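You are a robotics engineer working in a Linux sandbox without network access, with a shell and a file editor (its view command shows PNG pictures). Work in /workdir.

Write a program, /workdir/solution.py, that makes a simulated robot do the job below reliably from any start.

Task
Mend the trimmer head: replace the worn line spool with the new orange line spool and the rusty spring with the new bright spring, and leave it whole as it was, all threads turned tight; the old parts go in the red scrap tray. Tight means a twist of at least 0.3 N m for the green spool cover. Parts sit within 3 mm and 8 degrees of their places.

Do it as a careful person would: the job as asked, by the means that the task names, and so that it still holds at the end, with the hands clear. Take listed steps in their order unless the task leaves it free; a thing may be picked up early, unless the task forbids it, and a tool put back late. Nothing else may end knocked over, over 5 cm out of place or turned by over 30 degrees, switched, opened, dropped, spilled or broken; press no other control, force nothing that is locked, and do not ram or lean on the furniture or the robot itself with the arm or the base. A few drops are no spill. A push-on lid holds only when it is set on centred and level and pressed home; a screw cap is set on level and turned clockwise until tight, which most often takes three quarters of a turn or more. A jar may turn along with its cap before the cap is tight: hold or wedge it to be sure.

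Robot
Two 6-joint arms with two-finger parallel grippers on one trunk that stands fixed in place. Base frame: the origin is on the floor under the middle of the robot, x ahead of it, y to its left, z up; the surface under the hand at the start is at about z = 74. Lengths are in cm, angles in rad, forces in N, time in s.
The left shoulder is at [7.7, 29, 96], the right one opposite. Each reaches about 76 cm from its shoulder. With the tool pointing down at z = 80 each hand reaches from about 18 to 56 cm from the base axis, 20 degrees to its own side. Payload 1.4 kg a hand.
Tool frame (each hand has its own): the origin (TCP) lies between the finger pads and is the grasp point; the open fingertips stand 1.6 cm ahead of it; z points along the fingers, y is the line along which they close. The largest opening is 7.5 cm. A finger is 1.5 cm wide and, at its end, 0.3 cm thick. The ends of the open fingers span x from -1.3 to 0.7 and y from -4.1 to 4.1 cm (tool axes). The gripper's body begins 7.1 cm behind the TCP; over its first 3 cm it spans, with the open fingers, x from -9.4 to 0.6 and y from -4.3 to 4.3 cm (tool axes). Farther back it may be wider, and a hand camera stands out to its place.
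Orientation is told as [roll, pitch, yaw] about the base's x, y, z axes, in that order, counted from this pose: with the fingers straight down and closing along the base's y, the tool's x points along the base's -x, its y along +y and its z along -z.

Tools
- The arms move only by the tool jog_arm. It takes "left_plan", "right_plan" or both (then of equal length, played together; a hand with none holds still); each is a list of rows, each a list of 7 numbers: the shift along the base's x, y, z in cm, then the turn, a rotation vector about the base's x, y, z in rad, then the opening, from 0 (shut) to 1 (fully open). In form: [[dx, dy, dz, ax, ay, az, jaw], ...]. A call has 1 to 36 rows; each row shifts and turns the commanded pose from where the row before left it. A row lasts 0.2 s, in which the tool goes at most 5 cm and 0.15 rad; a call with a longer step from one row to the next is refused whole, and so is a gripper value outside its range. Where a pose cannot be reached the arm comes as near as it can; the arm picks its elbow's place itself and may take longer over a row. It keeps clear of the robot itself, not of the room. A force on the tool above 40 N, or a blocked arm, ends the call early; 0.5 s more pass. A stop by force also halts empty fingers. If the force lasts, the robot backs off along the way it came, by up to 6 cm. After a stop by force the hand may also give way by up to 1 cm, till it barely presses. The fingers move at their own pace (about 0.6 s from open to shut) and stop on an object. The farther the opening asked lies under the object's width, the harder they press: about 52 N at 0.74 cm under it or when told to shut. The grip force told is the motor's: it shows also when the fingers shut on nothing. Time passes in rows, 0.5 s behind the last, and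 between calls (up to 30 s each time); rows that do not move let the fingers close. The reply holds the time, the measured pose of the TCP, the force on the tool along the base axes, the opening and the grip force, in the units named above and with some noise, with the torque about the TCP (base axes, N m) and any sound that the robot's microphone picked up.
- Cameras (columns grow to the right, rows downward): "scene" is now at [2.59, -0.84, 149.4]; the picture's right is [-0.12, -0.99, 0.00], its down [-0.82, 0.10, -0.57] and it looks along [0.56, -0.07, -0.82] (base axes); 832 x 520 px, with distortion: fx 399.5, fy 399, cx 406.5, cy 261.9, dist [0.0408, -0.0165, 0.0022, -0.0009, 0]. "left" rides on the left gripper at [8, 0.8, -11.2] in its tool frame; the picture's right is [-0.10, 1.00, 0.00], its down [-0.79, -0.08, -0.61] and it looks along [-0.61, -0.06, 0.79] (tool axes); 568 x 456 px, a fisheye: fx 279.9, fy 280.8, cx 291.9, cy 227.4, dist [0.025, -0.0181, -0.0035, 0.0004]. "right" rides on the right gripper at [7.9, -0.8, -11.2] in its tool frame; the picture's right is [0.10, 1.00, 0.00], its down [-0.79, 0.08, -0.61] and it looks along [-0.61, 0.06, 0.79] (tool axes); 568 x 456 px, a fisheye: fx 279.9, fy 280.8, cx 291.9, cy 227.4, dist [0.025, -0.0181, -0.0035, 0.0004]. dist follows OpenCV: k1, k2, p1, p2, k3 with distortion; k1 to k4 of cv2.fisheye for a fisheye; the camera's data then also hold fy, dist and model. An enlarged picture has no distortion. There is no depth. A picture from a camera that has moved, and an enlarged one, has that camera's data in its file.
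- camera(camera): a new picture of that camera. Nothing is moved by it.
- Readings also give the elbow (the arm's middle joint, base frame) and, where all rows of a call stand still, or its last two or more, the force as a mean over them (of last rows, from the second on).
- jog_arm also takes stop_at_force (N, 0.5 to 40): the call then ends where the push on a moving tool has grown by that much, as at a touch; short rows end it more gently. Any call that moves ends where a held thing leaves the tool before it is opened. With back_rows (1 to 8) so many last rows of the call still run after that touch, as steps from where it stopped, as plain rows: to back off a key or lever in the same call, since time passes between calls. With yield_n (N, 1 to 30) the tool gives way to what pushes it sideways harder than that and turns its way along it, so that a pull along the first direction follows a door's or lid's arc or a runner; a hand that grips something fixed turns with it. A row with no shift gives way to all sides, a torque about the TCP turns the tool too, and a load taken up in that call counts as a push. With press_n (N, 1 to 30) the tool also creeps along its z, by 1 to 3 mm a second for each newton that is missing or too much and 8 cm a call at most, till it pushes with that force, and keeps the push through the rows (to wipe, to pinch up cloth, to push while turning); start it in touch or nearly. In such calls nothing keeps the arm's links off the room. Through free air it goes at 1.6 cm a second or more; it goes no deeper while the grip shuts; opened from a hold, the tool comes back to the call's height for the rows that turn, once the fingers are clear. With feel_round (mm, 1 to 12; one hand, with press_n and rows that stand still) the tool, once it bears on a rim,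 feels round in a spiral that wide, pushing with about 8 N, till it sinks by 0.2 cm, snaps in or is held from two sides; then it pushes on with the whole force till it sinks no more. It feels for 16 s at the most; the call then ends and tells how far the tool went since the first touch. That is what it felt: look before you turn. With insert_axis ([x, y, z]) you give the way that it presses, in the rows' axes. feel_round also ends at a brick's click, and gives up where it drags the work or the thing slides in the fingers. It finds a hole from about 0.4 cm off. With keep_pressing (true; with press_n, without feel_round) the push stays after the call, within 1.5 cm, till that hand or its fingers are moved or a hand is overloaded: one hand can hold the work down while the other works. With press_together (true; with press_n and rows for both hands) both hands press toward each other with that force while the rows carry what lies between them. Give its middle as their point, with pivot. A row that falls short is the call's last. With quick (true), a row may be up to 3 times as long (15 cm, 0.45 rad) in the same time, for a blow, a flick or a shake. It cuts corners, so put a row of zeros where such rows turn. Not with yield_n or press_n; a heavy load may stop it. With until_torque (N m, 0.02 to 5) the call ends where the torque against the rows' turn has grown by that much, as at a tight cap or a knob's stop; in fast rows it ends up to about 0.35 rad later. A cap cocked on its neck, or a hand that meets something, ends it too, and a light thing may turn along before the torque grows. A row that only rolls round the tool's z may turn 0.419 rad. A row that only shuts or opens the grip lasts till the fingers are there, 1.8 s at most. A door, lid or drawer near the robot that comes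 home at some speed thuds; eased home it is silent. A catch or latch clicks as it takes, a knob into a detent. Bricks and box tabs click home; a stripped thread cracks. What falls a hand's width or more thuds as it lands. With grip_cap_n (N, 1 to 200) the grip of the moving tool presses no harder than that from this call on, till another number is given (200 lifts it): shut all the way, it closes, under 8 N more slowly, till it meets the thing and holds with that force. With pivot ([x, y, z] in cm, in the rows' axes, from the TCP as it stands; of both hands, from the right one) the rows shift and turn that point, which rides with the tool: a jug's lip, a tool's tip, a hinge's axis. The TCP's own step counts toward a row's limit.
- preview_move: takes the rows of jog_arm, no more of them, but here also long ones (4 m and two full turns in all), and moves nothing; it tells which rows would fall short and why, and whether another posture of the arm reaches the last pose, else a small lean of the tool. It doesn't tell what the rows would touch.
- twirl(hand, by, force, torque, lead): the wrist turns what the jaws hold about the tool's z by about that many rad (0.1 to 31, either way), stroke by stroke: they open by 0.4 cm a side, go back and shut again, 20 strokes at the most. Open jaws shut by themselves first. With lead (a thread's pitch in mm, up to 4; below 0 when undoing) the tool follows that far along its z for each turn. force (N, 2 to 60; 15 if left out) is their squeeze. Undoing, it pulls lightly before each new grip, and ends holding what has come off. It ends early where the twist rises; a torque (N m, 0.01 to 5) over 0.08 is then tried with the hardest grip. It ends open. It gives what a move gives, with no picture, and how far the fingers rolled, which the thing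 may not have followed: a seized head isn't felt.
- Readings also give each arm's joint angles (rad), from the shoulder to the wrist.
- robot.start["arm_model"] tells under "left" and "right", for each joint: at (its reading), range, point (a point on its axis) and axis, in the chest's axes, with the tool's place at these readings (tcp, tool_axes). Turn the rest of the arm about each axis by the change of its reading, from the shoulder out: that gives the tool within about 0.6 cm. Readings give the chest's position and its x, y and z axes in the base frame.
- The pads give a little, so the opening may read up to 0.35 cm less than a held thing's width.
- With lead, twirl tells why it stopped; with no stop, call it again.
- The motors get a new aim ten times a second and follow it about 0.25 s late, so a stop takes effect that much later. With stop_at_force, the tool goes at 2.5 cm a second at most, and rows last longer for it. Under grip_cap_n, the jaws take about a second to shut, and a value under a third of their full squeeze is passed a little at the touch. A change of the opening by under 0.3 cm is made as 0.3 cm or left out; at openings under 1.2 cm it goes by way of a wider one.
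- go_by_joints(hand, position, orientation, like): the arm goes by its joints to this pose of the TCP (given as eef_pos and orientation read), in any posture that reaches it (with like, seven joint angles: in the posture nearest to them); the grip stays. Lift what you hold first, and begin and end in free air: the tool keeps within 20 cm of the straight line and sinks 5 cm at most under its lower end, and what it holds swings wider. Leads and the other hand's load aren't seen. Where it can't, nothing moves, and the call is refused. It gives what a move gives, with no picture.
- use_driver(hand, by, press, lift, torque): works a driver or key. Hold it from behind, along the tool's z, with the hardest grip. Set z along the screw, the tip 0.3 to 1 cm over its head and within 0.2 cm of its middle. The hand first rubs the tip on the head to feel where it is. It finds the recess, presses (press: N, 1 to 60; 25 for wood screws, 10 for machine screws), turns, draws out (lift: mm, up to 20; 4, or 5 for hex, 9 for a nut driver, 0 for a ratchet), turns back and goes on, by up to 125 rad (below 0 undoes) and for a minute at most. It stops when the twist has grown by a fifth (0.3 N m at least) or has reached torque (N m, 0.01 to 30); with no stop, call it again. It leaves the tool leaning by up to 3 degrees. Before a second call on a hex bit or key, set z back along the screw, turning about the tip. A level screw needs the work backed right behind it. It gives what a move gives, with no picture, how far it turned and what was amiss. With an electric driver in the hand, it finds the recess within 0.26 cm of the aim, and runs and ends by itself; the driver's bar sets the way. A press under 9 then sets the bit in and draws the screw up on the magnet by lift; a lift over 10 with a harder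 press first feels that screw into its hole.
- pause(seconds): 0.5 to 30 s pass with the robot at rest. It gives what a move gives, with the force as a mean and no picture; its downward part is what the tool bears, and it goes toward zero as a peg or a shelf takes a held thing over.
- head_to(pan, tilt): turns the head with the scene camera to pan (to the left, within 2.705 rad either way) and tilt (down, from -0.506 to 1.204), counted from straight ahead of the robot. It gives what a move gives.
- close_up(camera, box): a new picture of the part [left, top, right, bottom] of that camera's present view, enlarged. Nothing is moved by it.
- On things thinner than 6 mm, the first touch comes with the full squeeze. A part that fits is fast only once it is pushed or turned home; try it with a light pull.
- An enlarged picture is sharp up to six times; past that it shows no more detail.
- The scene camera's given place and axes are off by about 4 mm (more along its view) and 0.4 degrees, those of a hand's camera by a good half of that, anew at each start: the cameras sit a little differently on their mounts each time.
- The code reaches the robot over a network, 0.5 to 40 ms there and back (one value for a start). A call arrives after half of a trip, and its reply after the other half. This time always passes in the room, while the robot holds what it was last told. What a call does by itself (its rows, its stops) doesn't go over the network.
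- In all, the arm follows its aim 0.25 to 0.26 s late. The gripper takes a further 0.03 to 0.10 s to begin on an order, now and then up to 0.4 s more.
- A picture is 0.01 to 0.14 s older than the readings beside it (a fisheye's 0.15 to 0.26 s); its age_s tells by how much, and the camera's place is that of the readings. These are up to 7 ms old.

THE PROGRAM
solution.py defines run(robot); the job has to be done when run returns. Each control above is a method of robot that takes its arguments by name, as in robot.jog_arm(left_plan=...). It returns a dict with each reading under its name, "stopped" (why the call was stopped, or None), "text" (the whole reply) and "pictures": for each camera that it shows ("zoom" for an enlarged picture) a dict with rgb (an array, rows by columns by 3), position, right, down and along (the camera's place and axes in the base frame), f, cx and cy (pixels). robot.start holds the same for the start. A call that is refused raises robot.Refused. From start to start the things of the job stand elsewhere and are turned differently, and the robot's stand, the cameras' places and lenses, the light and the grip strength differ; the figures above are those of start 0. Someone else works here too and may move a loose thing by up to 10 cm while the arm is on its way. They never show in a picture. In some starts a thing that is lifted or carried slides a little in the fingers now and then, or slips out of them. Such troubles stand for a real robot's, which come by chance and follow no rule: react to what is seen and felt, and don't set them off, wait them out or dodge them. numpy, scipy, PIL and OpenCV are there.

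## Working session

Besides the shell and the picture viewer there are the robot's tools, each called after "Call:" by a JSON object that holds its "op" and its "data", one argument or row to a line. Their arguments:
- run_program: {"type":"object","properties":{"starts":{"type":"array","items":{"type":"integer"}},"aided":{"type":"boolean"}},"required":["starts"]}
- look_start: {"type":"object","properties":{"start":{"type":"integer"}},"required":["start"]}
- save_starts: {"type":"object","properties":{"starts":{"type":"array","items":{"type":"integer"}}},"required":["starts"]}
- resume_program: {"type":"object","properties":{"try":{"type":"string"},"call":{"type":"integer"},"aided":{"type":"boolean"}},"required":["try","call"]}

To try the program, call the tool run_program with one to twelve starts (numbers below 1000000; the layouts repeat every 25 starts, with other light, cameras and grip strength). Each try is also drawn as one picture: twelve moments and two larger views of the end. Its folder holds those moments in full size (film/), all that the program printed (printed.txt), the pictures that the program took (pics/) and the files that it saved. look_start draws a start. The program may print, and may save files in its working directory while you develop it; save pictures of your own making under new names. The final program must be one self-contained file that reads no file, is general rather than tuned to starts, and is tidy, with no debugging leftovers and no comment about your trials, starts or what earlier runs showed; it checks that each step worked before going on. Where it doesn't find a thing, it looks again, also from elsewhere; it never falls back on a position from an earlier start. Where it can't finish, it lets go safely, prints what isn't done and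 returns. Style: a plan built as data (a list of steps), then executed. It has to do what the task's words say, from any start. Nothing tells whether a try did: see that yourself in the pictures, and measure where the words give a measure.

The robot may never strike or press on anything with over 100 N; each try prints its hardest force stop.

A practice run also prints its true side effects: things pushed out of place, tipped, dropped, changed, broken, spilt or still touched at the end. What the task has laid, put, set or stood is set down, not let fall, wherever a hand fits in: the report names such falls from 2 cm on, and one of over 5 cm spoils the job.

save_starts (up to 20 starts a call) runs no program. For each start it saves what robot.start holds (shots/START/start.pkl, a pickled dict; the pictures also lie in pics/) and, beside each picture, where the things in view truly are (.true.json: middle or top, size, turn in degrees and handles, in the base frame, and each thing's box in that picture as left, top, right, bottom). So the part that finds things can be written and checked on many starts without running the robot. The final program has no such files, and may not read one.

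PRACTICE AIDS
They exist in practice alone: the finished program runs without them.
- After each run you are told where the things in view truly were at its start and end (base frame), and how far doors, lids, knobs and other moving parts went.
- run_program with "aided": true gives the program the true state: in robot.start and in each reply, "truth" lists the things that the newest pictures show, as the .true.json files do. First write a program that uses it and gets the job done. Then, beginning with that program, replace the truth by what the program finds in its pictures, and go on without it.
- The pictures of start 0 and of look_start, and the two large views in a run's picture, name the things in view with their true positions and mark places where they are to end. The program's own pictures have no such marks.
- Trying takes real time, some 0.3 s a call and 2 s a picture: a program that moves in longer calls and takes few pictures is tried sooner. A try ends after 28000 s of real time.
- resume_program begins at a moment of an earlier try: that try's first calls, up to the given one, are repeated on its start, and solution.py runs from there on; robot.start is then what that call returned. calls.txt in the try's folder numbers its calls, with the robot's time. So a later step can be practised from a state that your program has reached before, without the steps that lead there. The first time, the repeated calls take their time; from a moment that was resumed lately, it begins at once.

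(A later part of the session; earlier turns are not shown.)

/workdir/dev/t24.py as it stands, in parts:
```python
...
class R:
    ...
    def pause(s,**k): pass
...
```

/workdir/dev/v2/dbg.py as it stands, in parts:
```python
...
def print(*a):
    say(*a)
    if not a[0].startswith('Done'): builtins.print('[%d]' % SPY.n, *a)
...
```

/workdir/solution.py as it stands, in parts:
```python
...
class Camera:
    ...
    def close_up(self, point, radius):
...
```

```bash
cd /workdir; cp dev/v7/solution_final.py solution.py; md5sum solution.py
```

```text
79247c75166ff0ee62a31a3ec32d51e8  solution.py
```

```bash
cd /workdir; cat > dev/probe.py <<'E'
def run(robot):
    s = robot.start
    h = min(('left', 'right'), key=lambda h: s[h + '_eef_pos'][2])
    def show(tag, r):
        print(tag, r[h + '_eef_pos'], 'F', r[h + '_contact_force'], 'w', r[h + '_width'], r['stopped'],
              [(t['centre'], t['tilt']) for t in r.get('truth', []) if t['name'] in ('green spool cover',)])
    show('start', s)
    show('open', robot.jog_arm(**{h + '_plan': [[0, 0, 0, 0, 0, 0, 1.0]] * 2}))
    show('pause', robot.pause(seconds=0.5))
    robot.close_up(camera=h, box=[180, 80, 400, 260])
E
cp dev/probe.py solution.py
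```

```text
(no output)
```

Call:
{"op": "resume_program", "data": {
  "try": "043_start318",
  "call": 154,
  "aided": true
}}

```text
start 318: the program ran to its end; ended at 267 s after 3 calls; force stops 1, the hardest at 40 N; side effects: none; picture: runs/047_start318/film.png
truly, at the start (base frame, cm): bright spring middle [50.1, 35.9, 75.4], turned -150.0 degrees; orange line spool middle [44.4, 25.3, 76.9], turned -135.0 degrees; green spool cover middle [51.0, 13.0, 80.2], turned -90.0 degrees; worn line spool middle [51.0, 13.0, 80.1], turned -90.0 degrees; trimmer scrap top [54.5, -25.0, 74.4], turned -90.0 degrees; red scrap tray middle [54.5, -25.0, 75.5], turned -90.0 degrees
truly, at the end (base frame, cm): orange line spool middle [44.4, 25.3, 76.9], turned -135.0 degrees; green spool cover middle [37.1, 8.0, 75.6], turned -47.0 degrees; worn line spool middle [51.0, 13.1, 80.1], turned -91.0 degrees; trimmer scrap top [54.5, -25.0, 74.4], turned -90.0 degrees; red scrap tray middle [54.5, -25.0, 75.5], turned -90.0 degrees
start [37.31, 7.96, 77.36] F [-1.6, -0.3, 2.4] w 5.0 None [([37.0, 7.9, 75.7], 1)]
open [37.33, 7.87, 77.38] F [-0.9, -0.7, -0.1] w 7.49 stopped in row 1 (left hand): the force on the tool passed its limit at 40 N (the readings are from after the stop); the commanded pose is now the measured one [([37.4, 8.3, 75.6], 0)]
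pause [37.34, 7.87, 77.39] F [0.6, -1.1, -0.2] w 5.47 None [([37.1, 8.0, 75.6], 0)]
```

```bash
cd /workdir; cp dev/v7/solution_final.py solution.py; md5sum solution.py; ls runs/047*/pics | tail -4
```

```text
79247c75166ff0ee62a31a3ec32d51e8  solution.py
189_zoom.json
189_zoom.png
```

```bash
cd /workdir; md5sum solution.py runs/043_start318/solution.py
```

```text
79247c75166ff0ee62a31a3ec32d51e8  solution.py
79247c75166ff0ee62a31a3ec32d51e8  runs/043_start318/solution.py
```

View /workdir/runs/047_start318/pics/189_zoom.png

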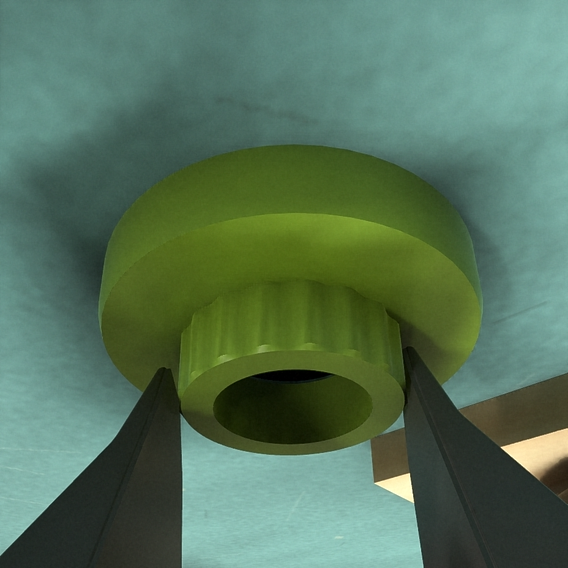

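View /tmp/springs_043.png

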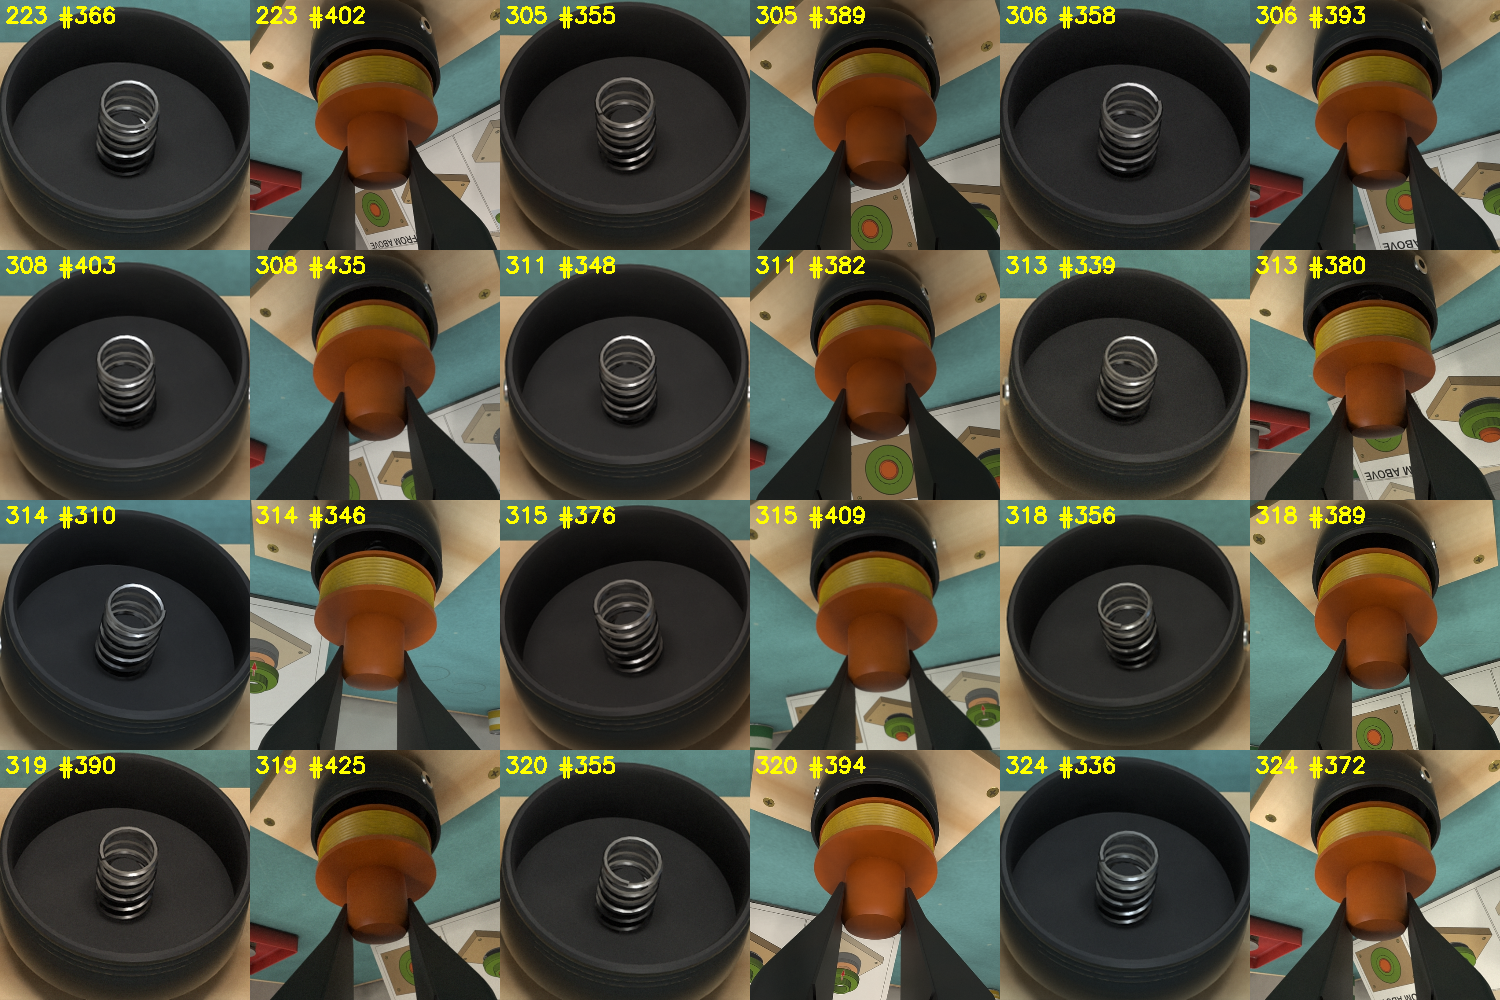

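```bash
cd /workdir; md5sum solution.py runs/04[013]_start*/solution.py | awk '{print $1}' | sort | uniq -c; grep -H -E "Trouble|Not done" runs/04[013]_start*/printed.txt | sed 's/runs\/04._//; s/\/printed.txt//' | cut -c1-190; grep -c -E "truth|pickle|development" solution.py
```

```text
     37 79247c75166ff0ee62a31a3ec32d51e8
start208:Trouble in "set the orange spool over the spring": the left hand does not see the orange spool where it was
start211:Trouble in "set the cover on and screw it tight": the left hand does not see the spool cover where it was
start213:Trouble in "set the bright spring on its post": the right hand does not see the bright spring where it was
start218:Trouble in "set the cover on and screw it tight": the left arm's move ended early: stopped in row 7 (left hand): the held thing left the tool; the commanded pose is now the measured
start219:Trouble in "unscrew the cover and set it aside": the right arm's move ended early: stopped in row 5 (right hand): the force on the tool passed its limit at 40 N (the readings are fr
start223:Trouble in "set the bright spring on its post": the left hand does not see the bright spring where it was
start318:Trouble in "unscrew the cover and set it aside": the left arm's move ended early: stopped in row 1 (left hand): the force on the tool passed its limit at 40 N (the readings are from
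start319:Trouble in "set the bright spring on its post": something holds the left hand back
start320:Trouble in "set the cover on and screw it tight": the right arm's move ended early: stopped in row 6 (right hand): the arm was blocked; the commanded pose is now the measured one
0
```

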